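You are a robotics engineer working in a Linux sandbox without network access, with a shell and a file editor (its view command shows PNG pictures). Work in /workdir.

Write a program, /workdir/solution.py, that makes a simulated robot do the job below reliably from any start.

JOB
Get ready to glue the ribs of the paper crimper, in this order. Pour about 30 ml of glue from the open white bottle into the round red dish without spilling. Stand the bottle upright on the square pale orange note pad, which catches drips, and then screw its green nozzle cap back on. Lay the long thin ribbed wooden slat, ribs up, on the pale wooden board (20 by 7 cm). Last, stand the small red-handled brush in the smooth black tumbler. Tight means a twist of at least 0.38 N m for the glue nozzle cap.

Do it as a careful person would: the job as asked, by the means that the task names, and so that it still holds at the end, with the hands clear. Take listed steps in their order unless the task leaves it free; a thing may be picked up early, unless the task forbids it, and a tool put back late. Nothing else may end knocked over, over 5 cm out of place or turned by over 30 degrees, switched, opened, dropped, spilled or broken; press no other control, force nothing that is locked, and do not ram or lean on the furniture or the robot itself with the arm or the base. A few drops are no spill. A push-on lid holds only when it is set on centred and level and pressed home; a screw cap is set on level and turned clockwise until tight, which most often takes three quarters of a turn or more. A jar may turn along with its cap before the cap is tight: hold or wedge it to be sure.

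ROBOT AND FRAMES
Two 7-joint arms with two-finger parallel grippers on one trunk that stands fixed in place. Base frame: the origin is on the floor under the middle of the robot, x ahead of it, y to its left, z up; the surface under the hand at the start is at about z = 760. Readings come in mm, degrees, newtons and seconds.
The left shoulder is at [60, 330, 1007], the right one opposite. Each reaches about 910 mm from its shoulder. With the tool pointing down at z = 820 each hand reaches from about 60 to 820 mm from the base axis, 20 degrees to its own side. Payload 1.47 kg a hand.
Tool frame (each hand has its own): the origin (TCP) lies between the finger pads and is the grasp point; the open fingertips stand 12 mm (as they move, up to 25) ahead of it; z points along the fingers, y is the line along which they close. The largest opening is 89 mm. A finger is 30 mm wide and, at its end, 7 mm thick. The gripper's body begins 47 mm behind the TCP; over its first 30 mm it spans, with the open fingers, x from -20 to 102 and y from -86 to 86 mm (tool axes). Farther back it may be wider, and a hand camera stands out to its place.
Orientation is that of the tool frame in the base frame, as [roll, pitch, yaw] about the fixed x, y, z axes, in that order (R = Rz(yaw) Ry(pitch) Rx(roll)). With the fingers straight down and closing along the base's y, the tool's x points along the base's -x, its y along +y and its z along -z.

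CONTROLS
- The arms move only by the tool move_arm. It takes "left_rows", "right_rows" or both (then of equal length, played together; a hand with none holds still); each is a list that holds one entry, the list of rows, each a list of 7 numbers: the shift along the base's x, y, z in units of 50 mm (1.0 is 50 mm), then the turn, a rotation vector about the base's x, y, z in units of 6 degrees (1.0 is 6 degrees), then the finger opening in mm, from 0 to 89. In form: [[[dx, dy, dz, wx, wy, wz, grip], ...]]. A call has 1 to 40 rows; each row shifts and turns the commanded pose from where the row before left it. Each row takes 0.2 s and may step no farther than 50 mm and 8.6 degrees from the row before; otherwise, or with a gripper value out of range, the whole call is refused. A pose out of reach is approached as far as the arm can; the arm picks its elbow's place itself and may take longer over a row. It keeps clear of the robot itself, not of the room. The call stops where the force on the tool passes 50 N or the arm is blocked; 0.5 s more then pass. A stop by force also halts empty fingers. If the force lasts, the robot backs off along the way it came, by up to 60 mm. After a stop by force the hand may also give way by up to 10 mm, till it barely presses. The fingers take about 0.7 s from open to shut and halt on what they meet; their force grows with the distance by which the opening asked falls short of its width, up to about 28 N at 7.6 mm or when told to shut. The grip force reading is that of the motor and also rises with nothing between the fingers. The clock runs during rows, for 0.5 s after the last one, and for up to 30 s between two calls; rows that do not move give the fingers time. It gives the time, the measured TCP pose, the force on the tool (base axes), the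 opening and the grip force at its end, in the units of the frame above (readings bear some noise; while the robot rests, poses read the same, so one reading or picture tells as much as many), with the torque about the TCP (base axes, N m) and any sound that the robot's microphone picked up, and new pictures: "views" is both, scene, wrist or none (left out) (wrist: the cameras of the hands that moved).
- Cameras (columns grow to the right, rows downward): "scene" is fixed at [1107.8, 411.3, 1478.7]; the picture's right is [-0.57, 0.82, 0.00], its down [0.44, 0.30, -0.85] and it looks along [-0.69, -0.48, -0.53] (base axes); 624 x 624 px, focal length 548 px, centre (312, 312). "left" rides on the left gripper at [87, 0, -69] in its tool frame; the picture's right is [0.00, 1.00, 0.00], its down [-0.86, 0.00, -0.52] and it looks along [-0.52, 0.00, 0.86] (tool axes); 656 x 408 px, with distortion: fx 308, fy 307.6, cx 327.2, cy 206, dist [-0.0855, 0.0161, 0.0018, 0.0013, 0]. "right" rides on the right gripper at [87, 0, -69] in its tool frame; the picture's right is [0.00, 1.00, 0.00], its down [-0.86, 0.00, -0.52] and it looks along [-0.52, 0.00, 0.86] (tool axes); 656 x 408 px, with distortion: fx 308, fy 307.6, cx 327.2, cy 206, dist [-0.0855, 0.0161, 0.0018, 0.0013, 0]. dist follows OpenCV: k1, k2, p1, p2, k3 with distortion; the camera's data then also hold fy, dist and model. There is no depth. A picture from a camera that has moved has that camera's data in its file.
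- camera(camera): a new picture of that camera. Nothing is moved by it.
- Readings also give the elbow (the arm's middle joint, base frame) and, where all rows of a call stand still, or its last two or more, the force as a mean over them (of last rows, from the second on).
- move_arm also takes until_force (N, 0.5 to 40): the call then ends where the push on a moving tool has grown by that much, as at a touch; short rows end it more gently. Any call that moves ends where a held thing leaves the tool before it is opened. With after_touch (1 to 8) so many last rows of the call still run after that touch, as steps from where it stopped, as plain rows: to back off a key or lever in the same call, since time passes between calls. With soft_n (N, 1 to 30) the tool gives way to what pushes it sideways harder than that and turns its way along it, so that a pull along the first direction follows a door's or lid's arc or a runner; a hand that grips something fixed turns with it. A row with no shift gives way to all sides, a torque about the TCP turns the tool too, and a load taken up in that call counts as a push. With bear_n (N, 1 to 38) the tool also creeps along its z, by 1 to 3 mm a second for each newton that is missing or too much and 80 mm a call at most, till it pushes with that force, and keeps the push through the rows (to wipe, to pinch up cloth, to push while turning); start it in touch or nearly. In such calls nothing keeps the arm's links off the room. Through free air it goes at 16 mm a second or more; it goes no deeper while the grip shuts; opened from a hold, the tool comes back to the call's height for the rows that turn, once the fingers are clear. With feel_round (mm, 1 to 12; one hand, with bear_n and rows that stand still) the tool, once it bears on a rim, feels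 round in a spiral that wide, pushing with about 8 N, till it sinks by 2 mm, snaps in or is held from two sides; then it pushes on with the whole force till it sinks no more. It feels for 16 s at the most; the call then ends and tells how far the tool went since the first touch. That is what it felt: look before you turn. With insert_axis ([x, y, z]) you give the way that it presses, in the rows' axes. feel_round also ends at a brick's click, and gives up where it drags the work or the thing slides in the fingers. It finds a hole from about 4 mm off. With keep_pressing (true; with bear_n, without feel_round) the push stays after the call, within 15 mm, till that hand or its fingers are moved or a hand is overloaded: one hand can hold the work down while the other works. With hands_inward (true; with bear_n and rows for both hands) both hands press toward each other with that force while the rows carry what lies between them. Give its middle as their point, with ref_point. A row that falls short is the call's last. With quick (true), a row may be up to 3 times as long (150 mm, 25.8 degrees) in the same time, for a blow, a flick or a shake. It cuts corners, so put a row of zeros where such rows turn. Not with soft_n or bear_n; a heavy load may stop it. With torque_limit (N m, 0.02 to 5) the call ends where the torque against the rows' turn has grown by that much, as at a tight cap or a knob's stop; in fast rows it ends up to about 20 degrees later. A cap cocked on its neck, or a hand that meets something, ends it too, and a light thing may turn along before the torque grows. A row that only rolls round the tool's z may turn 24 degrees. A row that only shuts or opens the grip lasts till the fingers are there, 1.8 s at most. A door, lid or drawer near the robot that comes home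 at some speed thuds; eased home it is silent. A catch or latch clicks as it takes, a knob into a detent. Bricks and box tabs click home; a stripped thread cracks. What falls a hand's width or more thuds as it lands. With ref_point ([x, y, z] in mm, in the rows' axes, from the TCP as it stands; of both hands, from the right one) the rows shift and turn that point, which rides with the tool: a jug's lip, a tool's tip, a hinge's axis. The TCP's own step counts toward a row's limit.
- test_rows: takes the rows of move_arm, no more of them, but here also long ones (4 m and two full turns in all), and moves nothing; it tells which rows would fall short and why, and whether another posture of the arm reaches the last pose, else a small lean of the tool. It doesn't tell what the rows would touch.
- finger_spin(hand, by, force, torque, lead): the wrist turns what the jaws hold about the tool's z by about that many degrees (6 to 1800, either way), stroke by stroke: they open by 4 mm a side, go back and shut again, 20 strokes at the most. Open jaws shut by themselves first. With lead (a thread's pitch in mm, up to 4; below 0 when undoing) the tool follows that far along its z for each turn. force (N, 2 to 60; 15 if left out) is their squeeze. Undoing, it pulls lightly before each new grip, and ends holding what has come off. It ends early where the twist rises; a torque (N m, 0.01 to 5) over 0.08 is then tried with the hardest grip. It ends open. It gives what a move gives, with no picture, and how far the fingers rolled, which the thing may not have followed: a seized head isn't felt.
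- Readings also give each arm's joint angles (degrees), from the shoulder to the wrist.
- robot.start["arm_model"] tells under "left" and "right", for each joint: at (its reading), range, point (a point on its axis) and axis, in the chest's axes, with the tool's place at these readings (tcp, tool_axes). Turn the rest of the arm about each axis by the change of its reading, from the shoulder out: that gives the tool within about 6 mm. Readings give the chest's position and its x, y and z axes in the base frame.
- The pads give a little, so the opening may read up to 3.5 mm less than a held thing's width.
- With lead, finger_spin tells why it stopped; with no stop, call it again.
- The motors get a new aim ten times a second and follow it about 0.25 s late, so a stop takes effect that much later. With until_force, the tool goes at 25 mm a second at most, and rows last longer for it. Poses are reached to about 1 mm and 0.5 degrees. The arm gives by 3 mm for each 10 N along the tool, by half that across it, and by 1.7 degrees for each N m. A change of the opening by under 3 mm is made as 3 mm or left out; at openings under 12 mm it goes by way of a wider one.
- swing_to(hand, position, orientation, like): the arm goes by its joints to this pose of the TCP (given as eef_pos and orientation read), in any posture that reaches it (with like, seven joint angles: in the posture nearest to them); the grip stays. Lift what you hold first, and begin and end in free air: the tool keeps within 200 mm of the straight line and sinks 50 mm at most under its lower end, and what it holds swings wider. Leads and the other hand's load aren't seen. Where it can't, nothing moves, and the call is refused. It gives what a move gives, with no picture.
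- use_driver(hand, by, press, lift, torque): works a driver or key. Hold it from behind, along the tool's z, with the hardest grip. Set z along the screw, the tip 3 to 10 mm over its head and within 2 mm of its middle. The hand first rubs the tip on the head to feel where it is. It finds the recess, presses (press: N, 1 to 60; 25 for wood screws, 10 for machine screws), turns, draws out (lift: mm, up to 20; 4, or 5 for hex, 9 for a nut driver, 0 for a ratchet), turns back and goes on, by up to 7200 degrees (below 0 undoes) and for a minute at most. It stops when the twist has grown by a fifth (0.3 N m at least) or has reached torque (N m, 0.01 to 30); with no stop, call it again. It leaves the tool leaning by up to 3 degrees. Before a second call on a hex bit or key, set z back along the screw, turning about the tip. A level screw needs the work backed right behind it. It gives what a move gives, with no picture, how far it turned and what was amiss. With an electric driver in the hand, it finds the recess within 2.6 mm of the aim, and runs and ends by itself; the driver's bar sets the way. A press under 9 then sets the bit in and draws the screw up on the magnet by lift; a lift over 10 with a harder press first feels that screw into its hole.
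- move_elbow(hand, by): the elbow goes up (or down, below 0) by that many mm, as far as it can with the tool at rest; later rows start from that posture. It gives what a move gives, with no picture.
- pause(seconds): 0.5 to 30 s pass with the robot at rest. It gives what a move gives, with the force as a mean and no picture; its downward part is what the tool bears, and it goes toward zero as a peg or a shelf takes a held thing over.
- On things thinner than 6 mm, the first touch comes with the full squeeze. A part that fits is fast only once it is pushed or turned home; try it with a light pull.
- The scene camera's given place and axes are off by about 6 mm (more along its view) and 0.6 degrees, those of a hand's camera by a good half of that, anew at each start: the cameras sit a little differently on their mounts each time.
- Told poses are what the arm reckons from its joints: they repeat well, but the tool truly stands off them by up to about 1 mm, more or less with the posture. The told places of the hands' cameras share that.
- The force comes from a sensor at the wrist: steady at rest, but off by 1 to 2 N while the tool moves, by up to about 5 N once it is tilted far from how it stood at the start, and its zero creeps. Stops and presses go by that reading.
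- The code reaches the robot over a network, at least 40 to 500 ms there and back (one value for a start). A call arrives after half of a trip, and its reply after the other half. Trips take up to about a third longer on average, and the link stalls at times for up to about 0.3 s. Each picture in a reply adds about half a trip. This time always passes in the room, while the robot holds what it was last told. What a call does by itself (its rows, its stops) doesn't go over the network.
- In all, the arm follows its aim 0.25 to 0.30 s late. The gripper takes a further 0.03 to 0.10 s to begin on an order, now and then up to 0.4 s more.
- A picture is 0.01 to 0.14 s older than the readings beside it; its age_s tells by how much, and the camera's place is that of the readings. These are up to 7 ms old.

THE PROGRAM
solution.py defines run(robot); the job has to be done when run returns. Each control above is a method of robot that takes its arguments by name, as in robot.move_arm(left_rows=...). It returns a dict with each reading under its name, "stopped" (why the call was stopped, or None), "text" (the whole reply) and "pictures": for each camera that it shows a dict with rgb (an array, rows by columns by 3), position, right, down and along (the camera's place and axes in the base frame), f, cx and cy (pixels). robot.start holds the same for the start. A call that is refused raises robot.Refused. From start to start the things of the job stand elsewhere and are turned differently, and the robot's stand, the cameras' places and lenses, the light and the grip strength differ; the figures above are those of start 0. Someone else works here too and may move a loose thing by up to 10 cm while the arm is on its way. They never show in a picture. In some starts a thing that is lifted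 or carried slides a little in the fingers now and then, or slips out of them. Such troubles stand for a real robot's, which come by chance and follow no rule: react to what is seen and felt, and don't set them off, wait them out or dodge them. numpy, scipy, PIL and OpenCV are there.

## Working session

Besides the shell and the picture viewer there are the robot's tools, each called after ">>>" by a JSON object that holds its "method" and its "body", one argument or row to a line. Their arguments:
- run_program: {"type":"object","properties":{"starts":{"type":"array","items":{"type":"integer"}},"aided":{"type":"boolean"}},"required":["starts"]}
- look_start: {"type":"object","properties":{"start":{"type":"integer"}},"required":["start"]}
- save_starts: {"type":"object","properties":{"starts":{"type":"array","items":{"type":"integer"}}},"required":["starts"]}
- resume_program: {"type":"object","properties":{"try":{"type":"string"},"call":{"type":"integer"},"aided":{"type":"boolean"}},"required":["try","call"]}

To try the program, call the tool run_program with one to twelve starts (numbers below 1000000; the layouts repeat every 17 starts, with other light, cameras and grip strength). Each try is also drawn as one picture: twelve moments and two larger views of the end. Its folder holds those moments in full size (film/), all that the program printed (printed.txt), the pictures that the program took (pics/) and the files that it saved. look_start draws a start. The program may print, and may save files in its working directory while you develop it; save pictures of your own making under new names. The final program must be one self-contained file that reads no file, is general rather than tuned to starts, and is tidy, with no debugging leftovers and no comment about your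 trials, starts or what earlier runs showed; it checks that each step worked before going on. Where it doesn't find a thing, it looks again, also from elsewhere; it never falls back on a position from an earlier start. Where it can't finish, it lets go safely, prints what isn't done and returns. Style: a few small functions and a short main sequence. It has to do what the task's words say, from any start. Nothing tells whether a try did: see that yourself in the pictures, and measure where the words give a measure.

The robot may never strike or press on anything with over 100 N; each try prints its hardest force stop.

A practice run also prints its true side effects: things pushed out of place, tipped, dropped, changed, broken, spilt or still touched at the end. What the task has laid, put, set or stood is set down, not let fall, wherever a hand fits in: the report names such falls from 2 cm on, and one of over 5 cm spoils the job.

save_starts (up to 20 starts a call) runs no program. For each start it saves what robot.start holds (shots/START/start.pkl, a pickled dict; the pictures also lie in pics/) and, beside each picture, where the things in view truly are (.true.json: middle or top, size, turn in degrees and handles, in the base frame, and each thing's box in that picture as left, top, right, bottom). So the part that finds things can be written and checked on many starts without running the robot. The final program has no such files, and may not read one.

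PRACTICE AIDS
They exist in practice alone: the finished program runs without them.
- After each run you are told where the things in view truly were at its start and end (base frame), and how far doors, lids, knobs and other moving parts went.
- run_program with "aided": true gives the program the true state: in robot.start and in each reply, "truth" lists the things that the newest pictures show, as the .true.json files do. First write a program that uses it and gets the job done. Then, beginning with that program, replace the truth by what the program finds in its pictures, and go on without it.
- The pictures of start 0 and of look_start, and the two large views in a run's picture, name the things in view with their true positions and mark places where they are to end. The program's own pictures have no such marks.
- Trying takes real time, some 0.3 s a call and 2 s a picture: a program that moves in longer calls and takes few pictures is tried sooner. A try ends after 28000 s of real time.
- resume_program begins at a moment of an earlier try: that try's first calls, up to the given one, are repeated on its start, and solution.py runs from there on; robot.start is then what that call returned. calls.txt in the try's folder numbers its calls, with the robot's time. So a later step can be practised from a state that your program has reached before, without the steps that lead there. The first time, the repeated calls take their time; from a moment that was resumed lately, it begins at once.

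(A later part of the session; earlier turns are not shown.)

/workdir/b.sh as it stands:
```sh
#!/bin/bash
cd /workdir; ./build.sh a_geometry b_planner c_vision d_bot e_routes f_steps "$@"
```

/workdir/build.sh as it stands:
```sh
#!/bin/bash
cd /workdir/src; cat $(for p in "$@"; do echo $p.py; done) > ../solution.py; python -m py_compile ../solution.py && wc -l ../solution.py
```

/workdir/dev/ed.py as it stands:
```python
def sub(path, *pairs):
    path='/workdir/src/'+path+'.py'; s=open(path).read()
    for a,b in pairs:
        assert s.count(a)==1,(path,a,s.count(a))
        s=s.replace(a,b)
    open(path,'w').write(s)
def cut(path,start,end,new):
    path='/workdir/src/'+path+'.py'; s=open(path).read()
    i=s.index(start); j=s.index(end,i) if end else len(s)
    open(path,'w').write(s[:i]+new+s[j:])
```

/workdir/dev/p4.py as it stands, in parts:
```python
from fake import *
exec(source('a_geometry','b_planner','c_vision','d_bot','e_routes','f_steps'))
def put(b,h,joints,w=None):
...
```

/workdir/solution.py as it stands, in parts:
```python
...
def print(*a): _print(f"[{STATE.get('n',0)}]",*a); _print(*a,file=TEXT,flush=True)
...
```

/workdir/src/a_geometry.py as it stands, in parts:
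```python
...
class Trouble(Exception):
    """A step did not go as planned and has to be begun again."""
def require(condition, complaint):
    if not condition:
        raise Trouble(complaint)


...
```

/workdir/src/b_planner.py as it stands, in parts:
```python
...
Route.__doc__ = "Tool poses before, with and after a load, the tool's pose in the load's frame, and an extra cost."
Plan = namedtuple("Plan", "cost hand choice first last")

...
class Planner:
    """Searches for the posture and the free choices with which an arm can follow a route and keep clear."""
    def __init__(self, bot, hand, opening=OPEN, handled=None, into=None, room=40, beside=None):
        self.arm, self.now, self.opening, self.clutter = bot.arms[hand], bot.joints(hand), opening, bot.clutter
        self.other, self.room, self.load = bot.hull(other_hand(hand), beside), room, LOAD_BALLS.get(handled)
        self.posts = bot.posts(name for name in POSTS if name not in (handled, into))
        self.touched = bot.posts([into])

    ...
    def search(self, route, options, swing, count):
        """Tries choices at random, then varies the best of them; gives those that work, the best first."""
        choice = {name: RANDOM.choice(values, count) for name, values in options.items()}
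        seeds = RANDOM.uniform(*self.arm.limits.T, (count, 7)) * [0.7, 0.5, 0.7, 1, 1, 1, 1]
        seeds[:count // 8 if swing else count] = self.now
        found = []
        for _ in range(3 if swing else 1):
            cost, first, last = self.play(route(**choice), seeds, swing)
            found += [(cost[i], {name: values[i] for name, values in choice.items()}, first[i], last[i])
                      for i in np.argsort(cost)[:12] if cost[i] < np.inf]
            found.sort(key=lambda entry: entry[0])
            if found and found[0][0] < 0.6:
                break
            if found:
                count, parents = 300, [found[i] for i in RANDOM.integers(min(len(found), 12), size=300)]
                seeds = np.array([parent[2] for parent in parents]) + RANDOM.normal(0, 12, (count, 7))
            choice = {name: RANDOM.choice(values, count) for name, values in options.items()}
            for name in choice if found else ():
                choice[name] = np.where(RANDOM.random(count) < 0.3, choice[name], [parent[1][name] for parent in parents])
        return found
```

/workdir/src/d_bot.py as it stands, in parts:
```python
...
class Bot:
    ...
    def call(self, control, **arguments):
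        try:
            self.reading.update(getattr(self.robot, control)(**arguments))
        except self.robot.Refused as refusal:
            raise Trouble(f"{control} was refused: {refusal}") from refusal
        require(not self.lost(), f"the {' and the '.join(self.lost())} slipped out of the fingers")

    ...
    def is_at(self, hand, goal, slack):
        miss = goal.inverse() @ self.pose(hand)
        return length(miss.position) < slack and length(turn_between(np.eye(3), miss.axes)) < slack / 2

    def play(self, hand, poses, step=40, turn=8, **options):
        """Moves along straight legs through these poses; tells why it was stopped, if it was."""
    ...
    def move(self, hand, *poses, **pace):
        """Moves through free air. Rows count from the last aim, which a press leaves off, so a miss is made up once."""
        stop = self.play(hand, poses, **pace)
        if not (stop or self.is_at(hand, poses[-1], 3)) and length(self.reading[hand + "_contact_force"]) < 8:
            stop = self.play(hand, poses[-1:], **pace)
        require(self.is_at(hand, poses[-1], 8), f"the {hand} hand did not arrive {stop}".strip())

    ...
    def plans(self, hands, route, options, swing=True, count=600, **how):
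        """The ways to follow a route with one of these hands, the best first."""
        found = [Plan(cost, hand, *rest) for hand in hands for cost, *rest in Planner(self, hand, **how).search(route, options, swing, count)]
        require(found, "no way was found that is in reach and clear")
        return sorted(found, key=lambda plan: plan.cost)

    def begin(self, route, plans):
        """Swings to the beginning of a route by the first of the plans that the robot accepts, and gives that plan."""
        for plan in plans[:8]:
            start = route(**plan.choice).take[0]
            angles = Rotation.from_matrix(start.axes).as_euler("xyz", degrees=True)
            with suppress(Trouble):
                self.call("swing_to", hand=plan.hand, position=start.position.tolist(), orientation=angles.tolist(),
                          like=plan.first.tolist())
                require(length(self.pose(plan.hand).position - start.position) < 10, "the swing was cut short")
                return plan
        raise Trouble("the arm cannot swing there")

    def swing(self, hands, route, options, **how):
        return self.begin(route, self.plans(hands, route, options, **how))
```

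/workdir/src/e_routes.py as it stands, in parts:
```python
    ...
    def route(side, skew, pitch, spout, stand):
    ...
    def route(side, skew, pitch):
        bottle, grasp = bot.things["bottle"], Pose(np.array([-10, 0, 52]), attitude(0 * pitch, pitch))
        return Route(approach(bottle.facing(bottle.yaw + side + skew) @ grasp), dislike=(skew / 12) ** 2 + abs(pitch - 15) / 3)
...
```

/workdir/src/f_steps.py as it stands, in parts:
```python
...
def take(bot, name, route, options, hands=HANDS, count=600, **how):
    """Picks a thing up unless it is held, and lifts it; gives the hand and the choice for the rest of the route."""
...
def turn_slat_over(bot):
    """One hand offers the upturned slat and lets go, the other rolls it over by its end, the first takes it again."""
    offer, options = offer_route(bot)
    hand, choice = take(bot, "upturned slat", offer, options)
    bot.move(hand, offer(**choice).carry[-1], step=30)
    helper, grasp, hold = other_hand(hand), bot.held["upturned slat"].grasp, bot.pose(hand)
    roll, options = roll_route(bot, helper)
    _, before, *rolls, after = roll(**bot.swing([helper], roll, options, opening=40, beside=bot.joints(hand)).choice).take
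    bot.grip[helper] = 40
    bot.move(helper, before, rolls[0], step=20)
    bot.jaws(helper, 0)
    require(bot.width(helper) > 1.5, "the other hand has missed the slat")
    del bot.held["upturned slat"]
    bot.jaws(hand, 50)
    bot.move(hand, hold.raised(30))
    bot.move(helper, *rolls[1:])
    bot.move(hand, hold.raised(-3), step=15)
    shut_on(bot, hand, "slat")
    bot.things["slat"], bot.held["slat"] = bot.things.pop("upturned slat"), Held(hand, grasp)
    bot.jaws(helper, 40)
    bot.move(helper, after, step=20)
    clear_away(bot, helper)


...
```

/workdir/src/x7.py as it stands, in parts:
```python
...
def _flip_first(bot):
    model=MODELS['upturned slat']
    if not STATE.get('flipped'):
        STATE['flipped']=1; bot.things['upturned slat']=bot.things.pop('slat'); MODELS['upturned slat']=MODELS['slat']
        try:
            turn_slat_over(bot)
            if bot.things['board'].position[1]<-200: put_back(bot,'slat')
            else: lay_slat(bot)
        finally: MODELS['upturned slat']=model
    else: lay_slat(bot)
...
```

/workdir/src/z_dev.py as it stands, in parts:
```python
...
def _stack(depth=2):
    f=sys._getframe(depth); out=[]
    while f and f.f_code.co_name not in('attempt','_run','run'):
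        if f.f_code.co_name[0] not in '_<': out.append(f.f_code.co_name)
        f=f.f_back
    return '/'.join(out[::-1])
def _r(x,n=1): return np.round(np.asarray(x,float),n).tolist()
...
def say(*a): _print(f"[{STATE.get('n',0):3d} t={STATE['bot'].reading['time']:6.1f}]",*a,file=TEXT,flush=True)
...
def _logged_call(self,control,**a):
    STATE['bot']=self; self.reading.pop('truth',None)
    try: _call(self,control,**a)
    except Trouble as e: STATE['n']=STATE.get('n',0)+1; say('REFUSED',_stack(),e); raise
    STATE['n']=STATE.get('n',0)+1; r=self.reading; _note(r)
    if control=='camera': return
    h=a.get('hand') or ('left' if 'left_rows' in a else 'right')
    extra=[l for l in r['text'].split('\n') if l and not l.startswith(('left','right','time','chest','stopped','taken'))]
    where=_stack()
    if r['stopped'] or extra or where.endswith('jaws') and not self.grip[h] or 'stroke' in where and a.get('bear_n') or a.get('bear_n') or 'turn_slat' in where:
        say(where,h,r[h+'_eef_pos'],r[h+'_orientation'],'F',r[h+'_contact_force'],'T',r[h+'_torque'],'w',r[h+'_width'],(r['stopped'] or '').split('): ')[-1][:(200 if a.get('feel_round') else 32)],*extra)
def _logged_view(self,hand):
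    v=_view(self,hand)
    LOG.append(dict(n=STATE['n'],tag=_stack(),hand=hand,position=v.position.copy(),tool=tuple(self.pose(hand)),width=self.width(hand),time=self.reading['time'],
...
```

>>> {"method": "run_program", "body": {
  "starts": [2,6,9],
  "aided": true
}}

```text
start 2: the program ran to its end; ended at 439 s after 201 calls; force stops 0; side effects: none; picture: runs/027_start2/film.png
truly, at the start (base frame, mm): white glue bottle middle [696.0, 71.0, 823.0], turned 165.0 degrees; glue dish middle [310.0, 55.0, 783.0], turned -45.0 degrees; sticky notes middle [356.0, -150.0, 765.0], turned -145.0 degrees; three-rib crimper slat middle [642.0, -54.0, 762.0], turned 169.0 degrees; scrap board middle [602.0, -236.0, 766.0], turned 78.0 degrees; glue brush middle [409.0, -345.0, 765.0], turned 140.0 degrees; black tumbler middle [510.0, 76.0, 823.0], turned 175.0 degrees; glue nozzle cap middle [460.0, -50.0, 783.0], turned 90.0 degrees
truly, at the end (base frame, mm): white glue bottle middle [696.0, 71.0, 823.0], turned 165.0 degrees; glue dish middle [310.0, 55.0, 783.0], turned -45.0 degrees; sticky notes middle [356.0, -150.0, 765.0], turned -145.0 degrees; three-rib crimper slat middle [602.0, -233.0, 774.0], turned -103.0 degrees; scrap board middle [602.0, -236.0, 766.0], turned 78.0 degrees; glue brush middle [409.0, -345.0, 765.0], turned 140.0 degrees; black tumbler middle [510.0, 76.0, 823.0], turned 175.0 degrees; glue stick cap middle [480.0, 480.0, 842.0], turned 90.0 degrees; glue stick middle [480.0, 480.0, 804.0], turned 90.0 degrees; bone folder middle [390.0, 530.0, 763.0], turned 90.0 degrees; yardstick middle [320.0, 650.0, 761.0], turned 90.0 degrees; spring clamp arm middle [432.0, 699.0, 773.0], turned to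 -0.0 degrees (shut 0.0, open 36.0); finished prop bag middle [550.0, -600.0, 783.0]; spring clamp middle [463.0, 695.0, 773.0], turned 90.0 degrees
truly, parts that move: stapler arm turns from 0 (shut) to 9 (open) degrees: -0 at the start, -0 to -0 on the way, -0 at the end; binder clip handle turns from 0 (shut) to 42 (open) degrees: -0 at the start, -0 to -0 on the way, -0 at the end; binder clip handle turns from 0 (shut) to 42 (open) degrees: -0 at the start, -0 to -0 on the way, -0 at the end; spring clamp arm turns from 0 (shut) to 36 (open) degrees: -0 at the start, -0 to -0 on the way, -0 at the end; binder clip handle turns from 0 (shut) to 42 (open) degrees: -0 at the start, -0 to -0 on the way, -0 at the end
[39] Beginning again: the left hand did not arrive.
[92] Beginning again: no way was found that is in reach and clear.
[201] Done, with about 2 ml of glue in the dish.

start 6: the program ran to its end; ended at 246 s after 131 calls; force stops 0; side effects: none; picture: runs/027_start6/film.png
truly, at the start (base frame, mm): white glue bottle middle [367.0, 136.0, 823.0], turned 113.0 degrees; glue dish middle [401.0, 401.0, 783.0], turned -158.0 degrees; sticky notes middle [257.0, -21.0, 765.0], turned -27.0 degrees; three-rib crimper slat middle [668.0, -90.0, 762.0], turned 84.0 degrees; scrap board middle [526.0, -296.0, 766.0], turned 118.0 degrees; glue brush middle [345.0, -223.0, 765.0], turned -119.0 degrees; black tumbler middle [556.0, 125.0, 823.0], turned 1.0 degrees; glue nozzle cap middle [410.0, 0.0, 783.0], turned 90.0 degrees; stapler arm middle [535.0, 321.0, 801.0], turned to -0.0 degrees (shut 0.0, open 9.0); stapler middle [535.0, 320.0, 776.0], turned 98.0 degrees
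truly, at the end (base frame, mm): white glue bottle middle [367.0, 136.0, 823.0], turned 113.0 degrees; glue dish middle [401.0, 401.0, 783.0], turned -158.0 degrees; sticky notes middle [257.0, -21.0, 765.0], turned -27.0 degrees; three-rib crimper slat middle [527.0, -297.0, 774.0], turned -62.0 degrees; scrap board middle [526.0, -296.0, 766.0], turned 118.0 degrees; glue brush middle [345.0, -223.0, 765.0], turned -119.0 degrees; black tumbler middle [556.0, 125.0, 823.0], turned 1.0 degrees; glue stick cap middle [430.0, 530.0, 842.0], turned 90.0 degrees; glue stick middle [430.0, 530.0, 804.0], turned 90.0 degrees; bone folder middle [340.0, 580.0, 763.0], turned 90.0 degrees; finished prop bag middle [500.0, -550.0, 783.0]; yardstick middle [270.0, 700.0, 761.0], turned 90.0 degrees; stapler arm middle [535.0, 321.0, 801.0], turned to -0.0 degrees (shut 0.0, open 9.0); spring clamp arm middle [382.0, 749.0, 773.0], turned to -0.0 degrees (shut 0.0, open 36.0); stapler middle [535.0, 320.0, 776.0], turned 98.0 degrees; spring clamp middle [413.0, 745.0, 773.0], turned 90.0 degrees
truly, parts that move: stapler arm turns from 0 (shut) to 9 (open) degrees: -0 at the start, -0 to -0 on the way, -0 at the end; binder clip handle turns from 0 (shut) to 42 (open) degrees: -0 at the start, -0 to -0 on the way, -0 at the end; binder clip handle turns from 0 (shut) to 42 (open) degrees: -0 at the start, -0 to -0 on the way, -0 at the end; spring clamp arm turns from 0 (shut) to 36 (open) degrees: -0 at the start, -0 to -0 on the way, -0 at the end; binder clip handle turns from 0 (shut) to 42 (open) degrees: -0 at the start, -0 to -0 on the way, -0 at the end
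[26] Beginning again: the upturned slat is not where it was.
[66] Beginning again: the slat slipped out of the fingers.
[131] Done, with about 2 ml of glue in the dish.

start 9: the program ran to its end; ended at 189 s after 97 calls; force stops 0; side effects: none; picture: runs/027_start9/film.png
truly, at the start (base frame, mm): white glue bottle middle [533.0, -19.0, 823.0], turned -30.0 degrees; glue dish middle [432.0, 323.0, 783.0], turned -102.0 degrees; sticky notes middle [262.0, -58.0, 765.0], turned 132.0 degrees; three-rib crimper slat middle [677.0, -117.0, 762.0], turned -84.0 degrees; scrap board middle [505.0, -159.0, 766.0], turned 5.0 degrees; glue brush middle [318.0, -360.0, 765.0], turned -8.0 degrees; black tumbler middle [557.0, 105.0, 823.0], turned 133.0 degrees; stapler arm middle [535.0, 272.0, 801.0], turned to -0.0 degrees (shut 0.0, open 9.0); glue nozzle cap middle [410.0, -50.0, 783.0], turned 90.0 degrees; stapler middle [535.0, 270.0, 776.0], turned 98.0 degrees; glue stick cap middle [430.0, 480.0, 842.0], turned 90.0 degrees; eraser middle [640.0, 220.0, 766.0], turned 120.0 degrees
truly, at the end (base frame, mm): white glue bottle middle [533.0, -19.0, 823.0], turned -30.0 degrees; glue dish middle [432.0, 323.0, 783.0], turned -102.0 degrees; sticky notes middle [262.0, -58.0, 765.0], turned 132.0 degrees; three-rib crimper slat middle [505.0, -157.0, 774.0], turned -175.0 degrees; scrap board middle [505.0, -158.0, 766.0], turned 5.0 degrees; glue brush middle [318.0, -360.0, 765.0], turned -8.0 degrees; black tumbler middle [557.0, 105.0, 823.0], turned 133.0 degrees; glue stick cap middle [430.0, 480.0, 842.0], turned 90.0 degrees; glue stick middle [430.0, 480.0, 804.0], turned 90.0 degrees; bone folder middle [340.0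, 530.0, 763.0], turned 90.0 degrees; finished prop bag middle [500.0, -600.0, 783.0]; yardstick middle [270.0, 650.0, 761.0], turned 90.0 degrees; spring clamp arm middle [382.0, 699.0, 773.0], turned to -0.0 degrees (shut 0.0, open 36.0); spring clamp middle [413.0, 695.0, 773.0], turned 90.0 degrees; stapler arm middle [535.0, 272.0, 801.0], turned to -0.0 degrees (shut 0.0, open 9.0); stapler middle [535.0, 270.0, 776.0], turned 98.0 degrees
truly, parts that move: stapler arm turns from 0 (shut) to 9 (open) degrees: -0 at the start, -0 to -0 on the way, -0 at the end; binder clip handle turns from 0 (shut) to 42 (open) degrees: -0 at the start, -0 to -0 on the way, -0 at the end; binder clip handle turns from 0 (shut) to 42 (open) degrees: -0 at the start, -0 to -0 on the way, -0 at the end; spring clamp arm turns from 0 (shut) to 36 (open) degrees: -0 at the start, -0 to -0 on the way, -0 at the end; binder clip handle turns from 0 (shut) to 42 (open) degrees: -0 at the start, -0 to -0 on the way, -0 at the end
[32] Beginning again: the upturned slat slipped out of the fingers.
[97] Done, with about 2 ml of glue in the dish.
```

```bash
cd /workdir; for d in runs/027*; do echo $d; grep -i 'slat\|again\|Trace\|Error' $d/log.txt | grep -v 'seize/move' | sed 's/turn_slat_over/TSO/; s/ T \[[^]]*\]//' | cut -c1-175 | head -64; done | head -150
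```

```text
runs/027_start2
[ 18 t=  27.1] find slat score 0.67/391 [642.0, -53.0, 760.0] -191.0 err [0.0, 1.1, 0.5] yaw -0 tilt 0/0
[ 18 t=  27.1] find slat score 0.20/350 [573.0, -239.0, 772.0] 77.0 err [-68.6, -184.6, 12.5] yaw 88 tilt 0/0
[ 18 t=  27.1] TSO/take/swing plan 0.3 right {'side': 180, 'along': 0, 'lean': 0, 'end': 0, 'height': 190, 'out': 400} [58.0, 42.0, -55.0, 65.0, 33.0, 88.0, 21.0]
[ 19 t=  60.2] TSO/take/swing/begin right [620.7, -52.5, 1009.6] [179.9, 0.1, -11.3] F [0.1, 0.2, -0.1] w 88.7 
[ 20 t=  60.2] TSO/take/seize/watch slat score 0.67/61 moved [-1.1, 0.6, 0.0] [0.0, 0.0, -0.0] err [1.0, 0.3, 0.5] yaw -1 tilt 0/0
[ 22 t=  62.6] TSO/take/seize/watch slat score 0.73/63 moved [0.3, 0.2, 0.0] [0.0, 0.0, 0.0] err [0.7, 0.1, 0.5] yaw -1 tilt 0/0
[ 24 t=  64.4] TSO/take/seize/watch slat score 0.73/63 moved [0.8, 0.1, 0.0] [0.0, 0.0, 0.0] err [-0.1, 0.1, 0.5] yaw -1 tilt 0/0
[ 26 t=  66.2] TSO/take/seize/watch slat score 0.74/63 moved [2.5, 0.4, 0.0] [0.0, 0.0, 0.0] err [-2.6, 0.2, 0.5] yaw -1 tilt 0/0
[ 28 t=  68.8] TSO/take/seize/touch_down/play right [639.1, -53.3, 802.6] [179.8, 0.2, -11.3] F [0.0, -0.1, 0.4] w 35.5 
[ 29 t=  71.9] TSO/take/seize/touch_down/play right [639.8, -53.3, 784.8] [179.9, 0.2, -11.3] F [-0.1, -0.1, 0.9] w 35.5 the force on the tool changed by
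[ 30 t=  73.3] TSO/take/seize/shut_on/jaws right [639.9, -53.3, 785.5] [179.9, 0.2, -11.2] F [-0.5, 0.6, 1.7] w 19.6 
[ 31 t=  75.8] TSO/take/move/play right [639.5, -53.9, 973.5] [179.9, 0.1, -11.4] F [-0.1, 0.0, -0.4] w 19.6 
[ 32 t=  78.8] TSO/move/play right [399.9, 0.6, 1034.9] [-179.9, 0.0, -90.0] F [-0.3, -0.2, -0.2] w 19.6 
[ 32 t=  78.8] TSO/swing plan 0.5 left {'way': 1} [99.0, -73.0, -102.0, 119.0, -158.0, -57.0, -22.0]
[ 33 t=  83.7] TSO/swing/begin left [399.7, 230.8, 1012.6] [-89.9, 0.0, -179.9] F [-0.4, 0.3, -0.2] w 88.7 
[ 34 t=  85.9] TSO/move/play left [399.7, 130.4, 1013.2] [-90.3, -0.1, 179.9] F [-0.4, 0.3, -0.2] w 40.0 
[ 35 t=  87.3] TSO/jaws left [399.9, 129.7, 1013.3] [-90.4, -0.1, 180.0] F [-0.4, 0.0, -0.2] w 4.8 
[ 36 t=  88.5] TSO/jaws right [400.7, 0.6, 1034.5] [180.0, 0.0, -89.9] F [0.2, -0.1, 0.1] w 49.6 
[ 37 t=  89.5] TSO/move/play right [399.8, 0.5, 1065.2] [-179.9, 0.1, -89.9] F [0.4, 0.0, 0.6] w 49.6 
[ 38 t=  92.0] TSO/move/play left [400.5, 130.7, 1012.6] [-90.0, -48.7, -179.9] F [-0.4, 0.4, -0.5] w 4.8 
[ 39 t=  93.0] TSO/move/play left [400.3, 130.8, 1012.7] [-90.1, -48.7, -179.8] F [-0.1, 0.0, -0.6] w 4.8 
Beginning again: the left hand did not arrive.
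[ 65 t= 135.0] find slat score 0.20/411 [578.0, -242.0, 760.0] 78.0 err [164.5, -309.4, 0.5] yaw -4 tilt 0/180
[ 65 t= 135.0] find slat score 0.19/416 [557.0, -251.0, 772.0] 78.0 err [144.1, -317.7, 12.5] yaw -4 tilt 0/180
[ 65 t= 135.0] find upturned slat score 0.69/302 [414.0, 67.0, 760.0] 82.0 err [0.5, 0.3, 0.5] yaw 0 tilt 0/180
[ 65 t= 135.0] find upturned slat score 0.49/235 [571.0, -274.0, 772.0] 76.0 err [158.1, -341.5, 12.5] yaw -6 tilt 0/180
[ 65 t= 135.0] lay_slat/TSO/take/swing plan 3.9 left {'side': 180, 'along': -20, 'lean': 0, 'end': 0, 'height': 60, 'out': 450} [80.0, -7.0, -39.0, 115.0, -4.0, 70.0, -55.0]
[ 66 t= 167.1] lay_slat/TSO/take/swing/begin left [410.9, 46.6, 1010.3] [179.8, 0.3, -97.8] F [-0.1, -0.3, 0.1] w 88.7 
[ 67 t= 167.1] lay_slat/TSO/take/seize/watch upturned slat score 0.64/41 moved [-0.2, -0.9, 0.0] [0.0, 0.0, 1.0] err [1.4, 0.0, 0.5] yaw 1 tilt 0/180
[ 69 t= 169.7] lay_slat/TSO/take/seize/watch upturned slat score 0.66/41 moved [0.1, 0.8, 0.0] [0.0, 0.0, -1.0] err [0.6, 0.2, 0.5] yaw 0 tilt 0/180
[ 71 t= 171.6] lay_slat/TSO/take/seize/watch upturned slat score 0.65/41 moved [0.1, 0.8, 0.0] [0.0, 0.0, -0.0] err [-0.2, 0.5, 0.5] yaw 0 tilt 0/180
[ 73 t= 173.5] lay_slat/TSO/take/seize/watch upturned slat score 0.65/41 moved [1.0, -0.2, 0.0] [0.0, 0.0, -0.0] err [0.2, 1.4, 0.5] yaw -0 tilt 0/180
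[ 75 t= 176.2] lay_slat/TSO/take/seize/touch_down/play left [411.2, 47.8, 802.6] [179.6, 0.0, -97.8] F [-0.1, 0.0, 0.3] w 35.5 
[ 76 t= 179.4] lay_slat/TSO/take/seize/touch_down/play left [411.1, 47.9, 784.9] [-180.0, 0.2, -97.8] F [0.0, -0.3, 0.6] w 35.5 the force on the tool changed by
[ 77 t= 180.8] lay_slat/TSO/take/seize/shut_on/jaws left [411.3, 47.7, 785.8] [-179.9, 0.2, -97.8] F [0.3, -0.7, 2.0] w 19.6 
[ 78 t= 182.4] lay_slat/TSO/take/move/play left [410.0, 48.2, 843.3] [-180.0, 0.2, -97.8] F [0.2, -0.1, 0.0] w 19.6 
[ 79 t= 184.6] lay_slat/TSO/move/play left [450.3, -20.0, 1034.5] [-179.8, -0.1, -90.1] F [0.2, 0.0, 0.0] w 19.6 
[ 79 t= 184.6] lay_slat/TSO/swing plan 0.7 right {'way': -1} [108.0, -75.0, -103.0, 106.0, -159.0, -60.0, -19.0]
[ 80 t= 190.3] lay_slat/TSO/swing/begin right [450.6, -229.5, 1012.4] [89.9, 0.0, 179.8] F [2.2, 0.3, 0.7] w 88.4 
[ 81 t= 192.5] lay_slat/TSO/move/play right [450.6, -130.4, 1012.4] [89.9, 0.1, -179.6] F [2.1, -0.1, 0.0] w 40.0 
[ 82 t= 193.9] lay_slat/TSO/jaws right [450.6, -130.2, 1012.0] [90.2, 0.0, -179.7] F [1.8, 0.3, 0.5] w 4.8 
[ 83 t= 195.4] lay_slat/TSO/jaws left [450.4, -19.9, 1034.5] [-179.8, -0.1, -90.1] F [-0.1, -0.1, 0.0] w 49.6 
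[ 84 t= 196.4] lay_slat/TSO/move/play left [449.9, -19.8, 1064.1] [-179.8, -0.1, -90.1] F [-0.2, -0.4, -0.4] w 49.6 
[ 85 t= 202.0] lay_slat/TSO/move/play right [450.1, -130.6, 1012.1] [-90.0, 0.2, 0.3] F [1.6, 0.1, 1.1] w 4.8 
[ 86 t= 203.4] lay_slat/TSO/move/play left [450.5, -20.8, 1031.5] [-179.8, -0.1, -90.1] F [-0.1, -0.3, 0.1] w 49.6 
[ 87 t= 204.8] lay_slat/TSO/shut_on/jaws left [450.2, -20.8, 1031.4] [-179.8, -0.1, -90.1] F [-0.8, 0.1, 0.0] w 19.6 
[ 88 t= 206.0] lay_slat/TSO/jaws right [450.2, -130.5, 1012.2] [-90.0, 0.0, 0.1] F [1.7, 0.2, 0.8] w 40.0 
[ 89 t= 207.8] lay_slat/TSO/move/play right [450.6, -230.7, 1013.2] [-90.0, 0.0, 0.0] F [1.9, 0.3, 0.4] w 40.0 
[ 90 t= 208.9] lay_slat/TSO/clear_away/move/play right [450.2, -229.6, 1013.6] [-90.0, 0.0, 0.0] F [1.6, 0.1, 0.5] w 40.0 
[ 91 t= 210.3] lay_slat/TSO/clear_away/jaws right [450.2, -229.6, 1013.6] [-90.0, 0.0, 0.0] F [1.7, 0.2, 0.6] w 88.4 
[ 92 t= 215.3] lay_slat/TSO/clear_away/park/go_to/swing/begin right [329.4, -500.6, 1100.6] [-180.0, -0.2, -0.1] F [0.3, -0.6, 0.5] w 88.4 
Beginning again: no way was found that is in reach and clear.
[123 t= 261.7] find slat score 0.73/439 [414.0, 68.0, 760.0] 82.0 err [0.6, 1.5, 0.5] yaw 0 tilt 0/0
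[123 t= 261.7] find slat score 0.18/427 [559.0, -245.0, 772.0] 78.0 err [146.2, -312.3, 12.5] yaw -4 tilt 0/0
[123 t= 261.7] lay_slat/take/swing plan 3.6 right {'side': 180, 'along': -70, 'lean': 0, 'end': 180, 'height': 100, 'slide': 0} [-97.0, 0.0, 141.0, 110.0, -0.0, 70.0, 142.0]
[125 t= 296.1] lay_slat/take/seize/watch slat score 0.66/74 moved [-1.1, -0.4, 0.0] [0.0, 0.0, -0.0] err [0.9, 0.3, 0.5] yaw 0 tilt 0/0
[127 t= 298.5] lay_slat/take/seize/watch slat score 0.73/74 moved [0.5, -0.2, 0.0] [0.0, 0.0, -0.0] err [1.1, 0.8, 0.5] yaw -0 tilt 0/0
[129 t= 300.3] lay_slat/take/seize/watch slat score 0.73/74 moved [0.0, 0.4, 0.0] [0.0, 0.0, 0.0] err [0.8, 0.9, 0.5] yaw -0 tilt 0/0
[131 t= 301.8] lay_slat/take/seize/watch slat score 0.55/69 moved [1.9, -5.3, 0.0] [0.0, 0.0, -0.0] err [-6.7, -51.0, 0.5] yaw -0 tilt 0/0
[134 t= 307.4] lay_slat/take/seize/touch_down/play right [410.1, -0.6, 784.5] [-179.9, 0.2, -98.0] F [0.6, -0.3, 1.5] w 36.0 the force on the tool changed by
[135 t= 308.8] lay_slat/take/seize/shut_on/jaws right [410.0, -0.5, 785.4] [179.8, -0.1, -98.0] F [1.5, -0.3, 2.6] w 19.6 
[139 t= 319.6] lay_slat/touch_down/play right [617.3, -165.5, 797.1] [-180.0, 0.2, 78.0] F [0.4, -0.3, 1.1] w 19.6 the force on the tool changed by
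[162 t= 355.1] find slat score 0.63/290 [583.0, -323.0, 760.0] 78.0 err [-1.2, -5.5, -11.5] yaw -0 tilt 0/0
[162 t= 355.1] find slat score 0.74/270 [584.0, -317.0, 772.0] 78.0 err [-0.3, 1.4, 0.5] yaw -0 tilt 0/0
runs/027_start6
[ 18 t=  22.6] find slat score 0.74/372 [667.0, -90.0, 760.0] 84.0 err [-0.7, -0.5, 0.5] yaw -0 tilt 0/0
[ 18 t=  22.6] find slat score 0.14/317 [501.0, -332.0, 772.0] -242.0 err [-167.0, -241.5, 12.5] yaw 34 tilt 0/0
[ 18 t=  22.6] TSO/take/swing plan 0.4 right {'side': 0, 'along': 0, 'lean': 0, 'end': 0, 'height': 150, 'out': 500} [10.0, 29.0, 19.0, 73.0, -9.0, 80.0, -56.0]
[ 19 t=  55.1] TSO/take/swing/begin right [620.3, -89.9, 1010.0] [-179.9, 0.1, 83.9] F [0.5, -0.1, 0.2] w 88.9 
[ 20 t=  55.1] TSO/take/seize/watch slat score 0.70/63 moved [-0.5, -0.3, 0.0] [0.0, 0.0, -0.0] err [-0.4, -1.0, 0.5] yaw -0 tilt 0/0
[ 22 t=  57.1] TSO/take/seize/watch slat score 0.71/63 moved [-0.0, 0.0, 0.0] [0.0, 0.0, -0.0] err [-0.5, -1.0, 0.5] yaw -0 tilt 0/0
[ 24 t=  58.4] TSO/take/seize/watch slat score 0.68/63 moved [-1.5, -0.3, 0.0] [0.0, 0.0, 0.0] err [-0.3, -2.6, 0.5] yaw -0 tilt 0/0
[ 26 t=  59.7] TSO/take/seize/watch slat score 0.30/63 moved [-5.0, 13.0, 0.0] [0.0, 0.0, 0.0] err [-5.8, -64.1, 0.5] yaw -0 tilt 0/0
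Beginning again: the upturned slat is not where it was.
[ 52 t=  90.7] find slat score 0.73/441 [655.0, -2.0, 760.0] 84.0 err [-0.6, -0.0, 0.5] yaw 0 tilt 0/0
[ 52 t=  90.7] find slat score 0.14/319 [501.0, -331.0, 772.0] -242.0 err [-155.0, -328.8, 12.5] yaw 34 tilt 0/0
[ 52 t=  90.7] lay_slat/take/swing plan 0.6 right {'side': 0, 'along': -10, 'lean': 0, 'end': 180, 'height': 30, 'slide': 0} [33.0, 38.0, -5.0, 57.0, 3.0, 85.0, -56.0]
[ 54 t= 123.0] lay_slat/take/seize/watch slat score 0.70/63 moved [1.7, 0.5, 0.0] [0.0, 0.0, -0.0] err [-0.9, 1.8, 0.5] yaw 0 tilt 0/0
[ 56 t= 125.7] lay_slat/take/seize/watch slat score 0.68/63 moved [-2.1, -0.3, 0.0] [0.0, 0.0, 0.0] err [-0.8, -0.3, 0.5] yaw 1 tilt 0/0
[ 58 t= 127.7] lay_slat/take/seize/watch slat score 0.63/61 moved [-1.0, -0.2, 0.0] [0.0, 0.0, -0.0] err [-0.7, -1.3, 0.5] yaw 1 tilt 0/0
[ 60 t= 128.9] lay_slat/take/seize/watch slat score 0.61/61 moved [-0.6, -0.1, 0.0] [0.0, 0.0, -0.0] err [-0.7, -2.0, 0.5] yaw 1 tilt 0/0
[ 63 t= 134.0] lay_slat/take/seize/touch_down/play right [654.9, -14.1, 784.4] [179.8, 0.1, 84.8] F [-0.1, -0.1, 0.7] w 36.1 the force on the tool changed by
[ 64 t= 135.0] lay_slat/take/seize/shut_on/jaws right [654.6, -13.7, 785.0] [179.9, 0.1, 84.8] F [-0.8, 0.5, 1.7] w 19.6 
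[ 66 t= 138.5] REFUSED lay_slat/move/play the slat slipped out of the fingers
Beginning again: the slat slipped out of the fingers.
[ 92 t= 169.7] find slat score 0.70/463 [610.0, -119.0, 760.0] 25.0 err [-0.8, 0.4, 0.5] yaw 0 tilt 0/0
[ 92 t= 169.7] find slat score 0.12/445 [547.0, -255.0, 772.0] -242.0 err [-63.9, -135.7, 12.5] yaw -87 tilt 0/0
[ 92 t= 169.7] lay_slat/take/swing plan 0.5 right {'side': 0, 'along': 0, 'lean': 0, 'end': 180, 'height': 30, 'slide': 0} [25.0, 23.0, -5.0, 80.0, 2.0, 77.0, -5.0]
[ 94 t= 201.6] lay_slat/take/seize/watch slat score 0.71/67 moved [-0.1, -0.2, 0.0] [0.0, 0.0, -0.0] err [-0.8, 0.2, 0.5] yaw 0 tilt 0/0
[ 96 t= 203.4] lay_slat/take/seize/watch slat score 0.72/63 moved [-1.3, 0.1, 0.0] [0.0, 0.0, 0.0] err [-2.1, -0.2, 0.5] yaw 0 tilt 0/0
[ 98 t= 204.7] lay_slat/take/seize/watch slat score 0.71/63 moved [-1.0, -0.1, 0.0] [0.0, 0.0, 0.0] err [-2.9, -0.8, 0.5] yaw 0 tilt 0/0
[100 t= 205.9] lay_slat/take/seize/watch slat score 0.65/63 moved [0.3, -0.3, 0.0] [0.0, 0.0, 0.0] err [-2.5, -0.9, 0.5] yaw 0 tilt 0/0
[103 t= 210.6] lay_slat/take/seize/touch_down/play right [608.7, -120.2, 784.5] [180.0, 0.3, 25.3] F [0.3, -0.1, 0.7] w 36.1 the force on the tool changed by
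[104 t= 211.8] lay_slat/take/seize/shut_on/jaws right [608.9, -120.1, 785.2] [180.0, 0.2, 25.3] F [0.0, -0.2, 1.5] w 19.6 
[108 t= 218.9] lay_slat/touch_down/play right [525.1, -295.0, 797.1] [179.9, 0.1, -62.0] F [0.4, -0.4, -0.2] w 19.6 the force on the tool changed by
[131 t= 246.2] find slat score 0.72/377 [530.0, -305.0, 760.0] -242.0 err [3.1, -8.0, -11.5] yaw -0 tilt 0/0
[131 t= 246.2] find slat score 0.76/374 [526.0, -297.0, 772.0] -242.0 err [-0.6, 0.4, 0.5] yaw -0 tilt 0/0
runs/027_start9
[ 18 t=  24.5] find slat score 0.67/350 [677.0, -117.0, 760.0] -264.0 err [0.2, 0.0, 0.5] yaw 0 tilt 0/0
[ 18 t=  24.5] find slat score 0.18/397 [479.0, -121.0, 772.0] 5.0 err [-197.7, -4.0, 12.5] yaw 89 tilt 0/0
[ 18 t=  24.5] TSO/take/swing plan 0.4 right {'side': 0, 'along': 0, 'lean': 0, 'end': 0, 'height': 150, 'out': 500} [19.0, 25.0, 2.0, 76.0, -1.0, 78.0, -75.0]
[ 19 t=  57.2] TSO/take/swing/begin right [619.5, -117.0, 1009.3] [179.9, -0.1, 96.5] F [-0.3, 0.6, -0.2] w 88.8 
[ 20 t=  57.2] TSO/take/seize/watch slat score 0.60/69 moved [1.9, -0.0, 0.0] [0.0, 0.0, -0.0] err [-0.0, 1.9, 0.5] yaw 0 tilt 0/0
[ 22 t=  59.3] TSO/take/seize/watch slat score 0.71/63 moved [-3.2, -0.9, 0.0] [0.0, 0.0, 0.0] err [1.2, -1.2, 0.5] yaw 0 tilt 0/0
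[ 24 t=  60.8] TSO/take/seize/watch slat score 0.73/63 moved [0.1, -0.0, 0.0] [0.0, 0.0, 0.0] err [1.2, -1.1, 0.5] yaw 0 tilt 0/0
[ 26 t=  62.3] TSO/take/seize/watch slat score 0.73/63 moved [0.1, 0.2, 0.0] [0.0, 0.0, -0.0] err [1.0, -1.0, 0.5] yaw 0 tilt 0/0
[ 28 t=  64.6] TSO/take/seize/touch_down/play right [678.1, -117.9, 803.1] [180.0, -0.1, 96.4] F [0.1, 0.0, 0.3] w 36.0 
[ 29 t=  67.6] TSO/take/seize/touch_down/play right [678.3, -118.0, 785.0] [180.0, -0.1, 96.4] F [-0.4, 0.0, 0.8] w 35.6 the force on the tool changed by
[ 30 t=  69.0] TSO/take/seize/shut_on/jaws right [678.7, -117.9, 785.7] [179.9, -0.1, 96.4] F [0.9, 0.1, 1.4] w 19.6 
[ 31 t=  70.9] TSO/take/move/play right [677.1, -118.0, 933.3] [-179.9, -0.1, 96.4] F [0.2, 0.1, -0.3] w 19.6 
[ 32 t=  72.6] REFUSED TSO/move/play the upturned slat slipped out of the fingers
Beginning again: the upturned slat slipped out of the fingers.
[ 58 t= 104.7] find slat score 0.59/395 [607.0, -78.0, 760.0] -261.0 err [0.5, 1.0, 0.5] yaw 0 tilt 0/0
[ 58 t= 104.7] find slat score 0.18/470 [495.0, -119.0, 772.0] 5.0 err [-111.9, -40.3, 12.5] yaw 86 tilt 0/0
[ 58 t= 104.7] lay_slat/take/swing plan 5.2 right {'side': 0, 'along': 0, 'lean': 0, 'end': 0, 'height': 30, 'slide': 0} [31.0, 26.0, -8.0, 75.0, 4.0, 79.0, -77.0]
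[ 60 t= 137.9] lay_slat/take/seize/watch slat score 0.63/67 moved [0.9, -0.0, 0.0] [0.0, 0.0, 0.0] err [0.3, 1.9, 0.5] yaw 0 tilt 0/0
[ 62 t= 140.8] lay_slat/take/seize/watch slat score 0.70/63 moved [-1.2, -0.3, 0.0] [0.0, 0.0, -0.0] err [0.8, 0.8, 0.5] yaw 0 tilt 0/0
[ 64 t= 142.3] lay_slat/take/seize/watch slat score 0.72/63 moved [-1.9, -0.1, 0.0] [0.0, 0.0, 0.0] err [1.2, -1.0, 0.5] yaw 0 tilt 0/0
[ 66 t= 143.7] lay_slat/take/seize/watch slat score 0.72/63 moved [0.6, 0.4, 0.0] [0.0, 0.0, -0.0] err [0.7, -0.5, 0.5] yaw 0 tilt 0/0
[ 69 t= 149.1] lay_slat/take/seize/touch_down/play right [607.7, -79.9, 785.0] [180.0, 0.0, 99.6] F [-0.3, 0.2, 0.7] w 35.6 the force on the tool changed by
[ 70 t= 150.5] lay_slat/take/seize/shut_on/jaws right [607.8, -79.5, 785.8] [179.9, 0.0, 99.6] F [1.0, 0.4, 1.4] w 19.6 
[ 74 t= 158.4] lay_slat/touch_down/play right [505.3, -157.2, 797.6] [180.0, -0.2, 4.6] F [0.0, 0.5, 0.1] w 19.6 the force on the tool changed by
[ 97 t= 188.6] find slat score 0.53/421 [507.0, -158.0, 760.0] 5.0 err [2.2, -1.3, -11.5] yaw -0 tilt 0/0
[ 97 t= 188.6] find slat score 0.69/413 [506.0, -156.0, 772.0] 5.0 err [0.9, 0.7, 0.5] yaw -0 tilt 0/0
```

```bash
cd /workdir; cat > src/x5.py <<'E'
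def run(robot):
    r=robot.start; print(r['left_joint angles'],r['left_elbow'],r['right_joint angles'],r['right_elbow'],r['arm_model']['left']['range'])
    for w in (1,-1):
        t=robot.test_rows(left_rows=[[[0,0,0,0,w*8/6,0,0]]*22]); print(w,list(t.keys())[:8],t['text'][:900])
E
./b.sh z_dev x5; sed -i 's/^def print(\*a).*$//' solution.py
```

```text
1394 ../solution.py
```

>>> {"method": "resume_program", "body": {
  "try": "027_start2",
  "call": 37
}}

```text
start 2: the program ran to its end; ended at 90 s after 2 calls; force stops 0; side effects: crimper base is still touched; picture: runs/028_start2/film.png
truly, at the start (base frame, mm): white glue bottle middle [696.0, 71.0, 823.0], turned 165.0 degrees; glue dish middle [310.0, 55.0, 783.0], turned -45.0 degrees; sticky notes middle [356.0, -150.0, 765.0], turned -145.0 degrees; three-rib crimper slat middle [642.0, -54.0, 762.0], turned 169.0 degrees; scrap board middle [602.0, -236.0, 766.0], turned 78.0 degrees; glue brush middle [409.0, -345.0, 765.0], turned 140.0 degrees; black tumbler middle [510.0, 76.0, 823.0], turned 175.0 degrees; glue nozzle cap middle [460.0, -50.0, 783.0], turned 90.0 degrees
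truly, at the end (base frame, mm): white glue bottle middle [696.0, 71.0, 823.0], turned 165.0 degrees; glue dish middle [310.0, 55.0, 783.0], turned -45.0 degrees; sticky notes middle [356.0, -150.0, 765.0], turned -145.0 degrees; three-rib crimper slat middle [400.0, -1.0, 1012.0], turned 90.0 degrees; scrap board middle [602.0, -236.0, 766.0], turned 78.0 degrees; glue brush middle [409.0, -345.0, 765.0], turned 140.0 degrees; black tumbler middle [510.0, 76.0, 823.0], turned 175.0 degrees; glue nozzle cap middle [460.0, -50.0, 783.0], turned 90.0 degrees; stapler arm middle [585.0, 272.0, 801.0], turned to -0.0 degrees (shut 0.0, open 9.0); stapler middle [585.0, 270.0, 776.0], turned 98.0 degrees; eraser middle [690.0, 220.0, 766.0], turned 120.0 degrees; glue stick cap middle [480.0, 480.0, 842.0], turned 90.0 degrees; glue stick middle [480.0, 480.0, 804.0], turned 90.0 degrees; binder clip handle middle [661.0, 361.0, 779.0], turned to -0.0 degrees (shut 0.0, open 42.0); binder clip middle [664.0, 362.0, 767.0], turned 110.0 degrees; binder clip handle middle [705.0, 332.0, 779.0], turned to -0.0 degrees (shut 0.0, open 42.0)
truly, parts that move: stapler arm turns from 0 (shut) to 9 (open) degrees: -0 at the start, -0 to -0 on the way, -0 at the end; binder clip handle turns from 0 (shut) to 42 (open) degrees: -0 at the start, -0 to -0 on the way, -0 at the end; binder clip handle turns from 0 (shut) to 42 (open) degrees: -0 at the start, -0 to -0 on the way, -0 at the end; spring clamp arm turns from 0 (shut) to 36 (open) degrees: -0 at the start, -0 to -0 on the way, -0 at the end; binder clip handle turns from 0 (shut) to 42 (open) degrees: -0 at the start, -0 to -0 on the way, -0 at the end
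[82.1, -67.3, -82.7, 152.7, 38.2, 39.4, 153.4] [75.0, 601.9, 1126.0] [129.3, 23.3, -99.6, 101.2, 23.2, 83.4, 116.0] [31.9, -214.1, 1279.0] [[-175.0, 175.0], [-116.0, 118.0], [-175.0, 175.0], [-3.0, 181.0], [-175.0, 175.0], [-95.0, 178.0], [-175.0, 175.0]]
1 ['stopped', 'text', 'left hand would fall short', 'pictures'] left hand would fall short: row 7, 8, 9, 10, 11, 12, 13, 14, 15, 16, 17, 18, 19, 20, 21, 22 (row 7: joint 7 at its end (1 is at the shoulder); short by 0.0 mm and 8.0 degrees; another posture of the arm reaches the last pose)
-1 ['stopped', 'text', 'every row is in reach', 'pictures'] every row is in reach
```

```bash
cd /workdir/dev && python - <<'E'
from ed import *
sub('b_planner',('Plan = namedtuple("Plan", "cost hand choice first last")','Plan = namedtuple("Plan", "cost hand choice first last planner")'),
('''        self.arm, self.now, self.opening, self.clutter = bot.arms[hand], bot.joints(hand), opening, bot.clutter
''','''        self.hand, self.arm, self.now, self.opening, self.clutter = hand, bot.arms[hand], bot.joints(hand), opening, bot.clutter
'''),
('''            found += [(cost[i], {name: values[i] for name, values in choice.items()}, first[i], last[i])
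                      for i in np.argsort(cost)[:12] if cost[i] < np.inf]
            found.sort(key=lambda entry: entry[0])
            if found and found[0][0] < 0.6:
''','''            found += [Plan(cost[i], self.hand, {name: values[i] for name, values in choice.items()}, first[i], last[i], self)
                      for i in np.argsort(cost)[:12] if cost[i] < np.inf]
            found.sort(key=lambda plan: plan.cost)
            if found and found[0].cost < 0.6:
'''),
('np.array([parent[2] for parent in parents])','np.array([parent.first for parent in parents])'),
('[parent[1][name] for parent in parents]','[parent.choice[name] for parent in parents]'))
sub('d_bot',('''[Plan(cost, hand, *rest) for hand in hands for cost, *rest in Planner(self, hand, **how).search(route, options, swing, count)]''',
'''[plan for hand in hands for plan in Planner(self, hand, **how).search(route, options, swing, count)]'''))
cut('d_bot','    def begin(','    def swing(','''    def begin(self, route, plans):
        """Swings to the beginning of a route, by one plan after another till the arm's posture allows the rest."""
        for _ in range(6):
            require(plans, "the arm has no posture for the way")
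            plan, way = plans[0], route(**plans[0].choice)
            angles = Rotation.from_matrix(way.take[0].axes).as_euler("xyz", degrees=True)
            with suppress(Trouble):
                self.call("swing_to", hand=plan.hand, position=way.take[0].position.tolist(), orientation=angles.tolist(),
                          like=plan.first.tolist())
                joints = self.joints(plan.hand)
                as_planned = abs(joints - plan.first).max() < 8
                if self.is_at(plan.hand, way.take[0], 12) and (as_planned or plan.planner.play(way, joints[None], False)[0] < np.inf):
                    return plan
            plans = [other for other in plans if abs(other.first - plan.first).max() > 20]
        raise Trouble("the arm cannot swing there")

''')
sub('f_steps',('''    bot.move(helper, *rolls[1:])
''','''    bot.play(helper, rolls[1:])
    if not bot.is_at(helper, rolls[-1], 8):
        bot.move(helper, rolls[1], rolls[0])
'''))
sub('z_dev',('''    where=_stack()
''','''    where=_stack()
    if control=='swing_to':
        d=self.joints(h)-a['like']
        if abs(d).max()>8: say('POSTURE',where,h,_r(a['like'],0),'->',_r(self.joints(h),0))
'''),(" or 'turn_slat' in where",""))
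E
cat p4.py; cat fake.py
```

```text
from fake import *
exec(source('a_geometry','b_planner','c_vision','d_bot','e_routes','f_steps'))
def put(b,h,joints,w=None):
    b.reading[h+'_joint angles']=joints; t=b.arms[h].forward(joints[None])[0]
    b.reading[h+'_eef_pos']=t.position[0]; b.reading[h+'_orientation']=Rotation.from_matrix(t.axes[0]).as_euler('xyz',degrees=True)
    if w: b.reading[h+'_width']=w
def walk(b,h,poses):
    j=b.joints(h)[None]
    for g in poses:
        s=b.arms[h].forward(j)[0]; tr=turn_between(s.axes[0],g.axes)
        for k in np.linspace(0,1,14)[1:]:
            j,_=b.arms[h].follow(j,Pose(s.position+k*(g.position-s.position),(turn_matrix(k*tr)@s.axes[0])[None]),3)
    put(b,h,j[0])
def setup(s,jit=0):
    b=Bot(Robot(s)); T=truth(s)
    for k,n in NAMES.items():
        x=T[k]; b.things[n]=Pose(np.array([*x['centre'][:2],760.]),upright(x['yaw']))
    b.parked={}
    for h,sg in(('left',1),('right',-1)):
        pl=b.plans([h],lambda hd:Route([Pose(PARKING*[1,sg,1.],attitude(hd,90))]),{'hd':[0]},count=200)[0]
        put(b,h,pl.first); b.parked[h]=pl.first
    return b
def show(tag,f):
    t=time.time()
    try:
        pl=f()[0]; print(f'  {tag:7s} {time.time()-t:.1f}s cost {pl.cost:.2f} {pl.hand}',{k:int(v) for k,v in pl.choice.items()},pl.first.round().astype(int)); return pl
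    except Trouble as e: print('  ',tag,'FAIL',time.time()-t)
def repark(b):
    b.held.clear()
    for h in HANDS: put(b,h,b.parked[h],OPEN)
def layout(s):
    b=setup(s); t=b.things; print(s)
    r,o=bottle_route(b,True); pl=show('bottle',lambda:b.plans(HANDS,r,o,handled='bottle',into='dish',count=1500))
    if pl:
        R=r(**pl.choice); h=pl.hand; put(b,h,pl.first,40); walk(b,h,R.take+R.carry[:-2]); b.held['bottle']=Held(h,R.grasp)
        r,o=bottle_route(b,False); pl=show('stand',lambda:b.plans([h],r,o,swing=False,handled='bottle'))
    if pl:
        walk(b,h,r(**pl.choice).carry); g=other_hand(h)
        show('look',lambda:b.plans([g],*lookout_route(b,g,t['pad'].raised(10).position),count=400))
    t['bottle']=t['pad'].raised(10).facing(pl.choice['stand']-b.held['bottle'].grasp.heading if pl else 0); repark(b)
    r,o=hold_route(b); pl=show('hold',lambda:plan_holds(b))
    if pl:
        h=pl.hand; g=other_hand(h)
        show('cap',lambda:b.plans([g],*cap_route(b),opening=56,handled='cap'))
        put(b,h,pl.first,40); walk(b,h,r(**pl.choice).take)
        show('cap2',lambda:b.plans([g],*cap_route(b),opening=56,handled='cap'))
        t.pop('cap'); show('screw',lambda:b.plans([g],*screw_route(b,b.pose(h)),handled='bottle',opening=40,room=15))
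    repark(b)
    show('slat',lambda:b.plans(HANDS,*slat_route(b),opening=36,handled='slat'))
    for d in(0,180):
        t['brush']=t['brush'].facing(t['brush'].yaw+d); r,o=brush_route(b); repark(b)
        pl=show('brush',lambda:b.plans(HANDS,r,o,opening=36,into='tumbler',handled='brush'))
        if pl:
            R=r(**pl.choice); h=pl.hand; put(b,h,pl.first,16); walk(b,h,R.take+R.carry); b.held['brush']=Held(h,R.grasp); g=other_hand(h)
            show('look',lambda:b.plans([g],*lookout_route(b,g,t['tumbler'].raised(125).position),count=400))
if __name__=='__main__':
    for s in map(int,sys.argv[1:]): layout(s)
import sys,pickle,json,time
sys.path.insert(0,'/workdir/dev')
import numpy as np
NAMES={'white glue bottle':'bottle','glue nozzle cap':'cap','glue dish':'dish','sticky notes':'pad','three-rib crimper slat':'slat','scrap board':'board','glue brush':'brush','black tumbler':'tumbler'}
def truth(s):
    T={}
    for c in('scene','left','right'):
        for x in json.load(open(f'/workdir/shots/{s}/pics/000_{c}.true.json'))['things']: T[x['name']]=x
    return T
class Robot:
    class Refused(Exception): pass
    def __init__(s,n): s.start=pickle.load(open(f'/workdir/shots/{n}/start.pkl','rb'))
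def source(*parts):
    return ''.join(open(f'/workdir/src/{p}.py').read() for p in parts)
```

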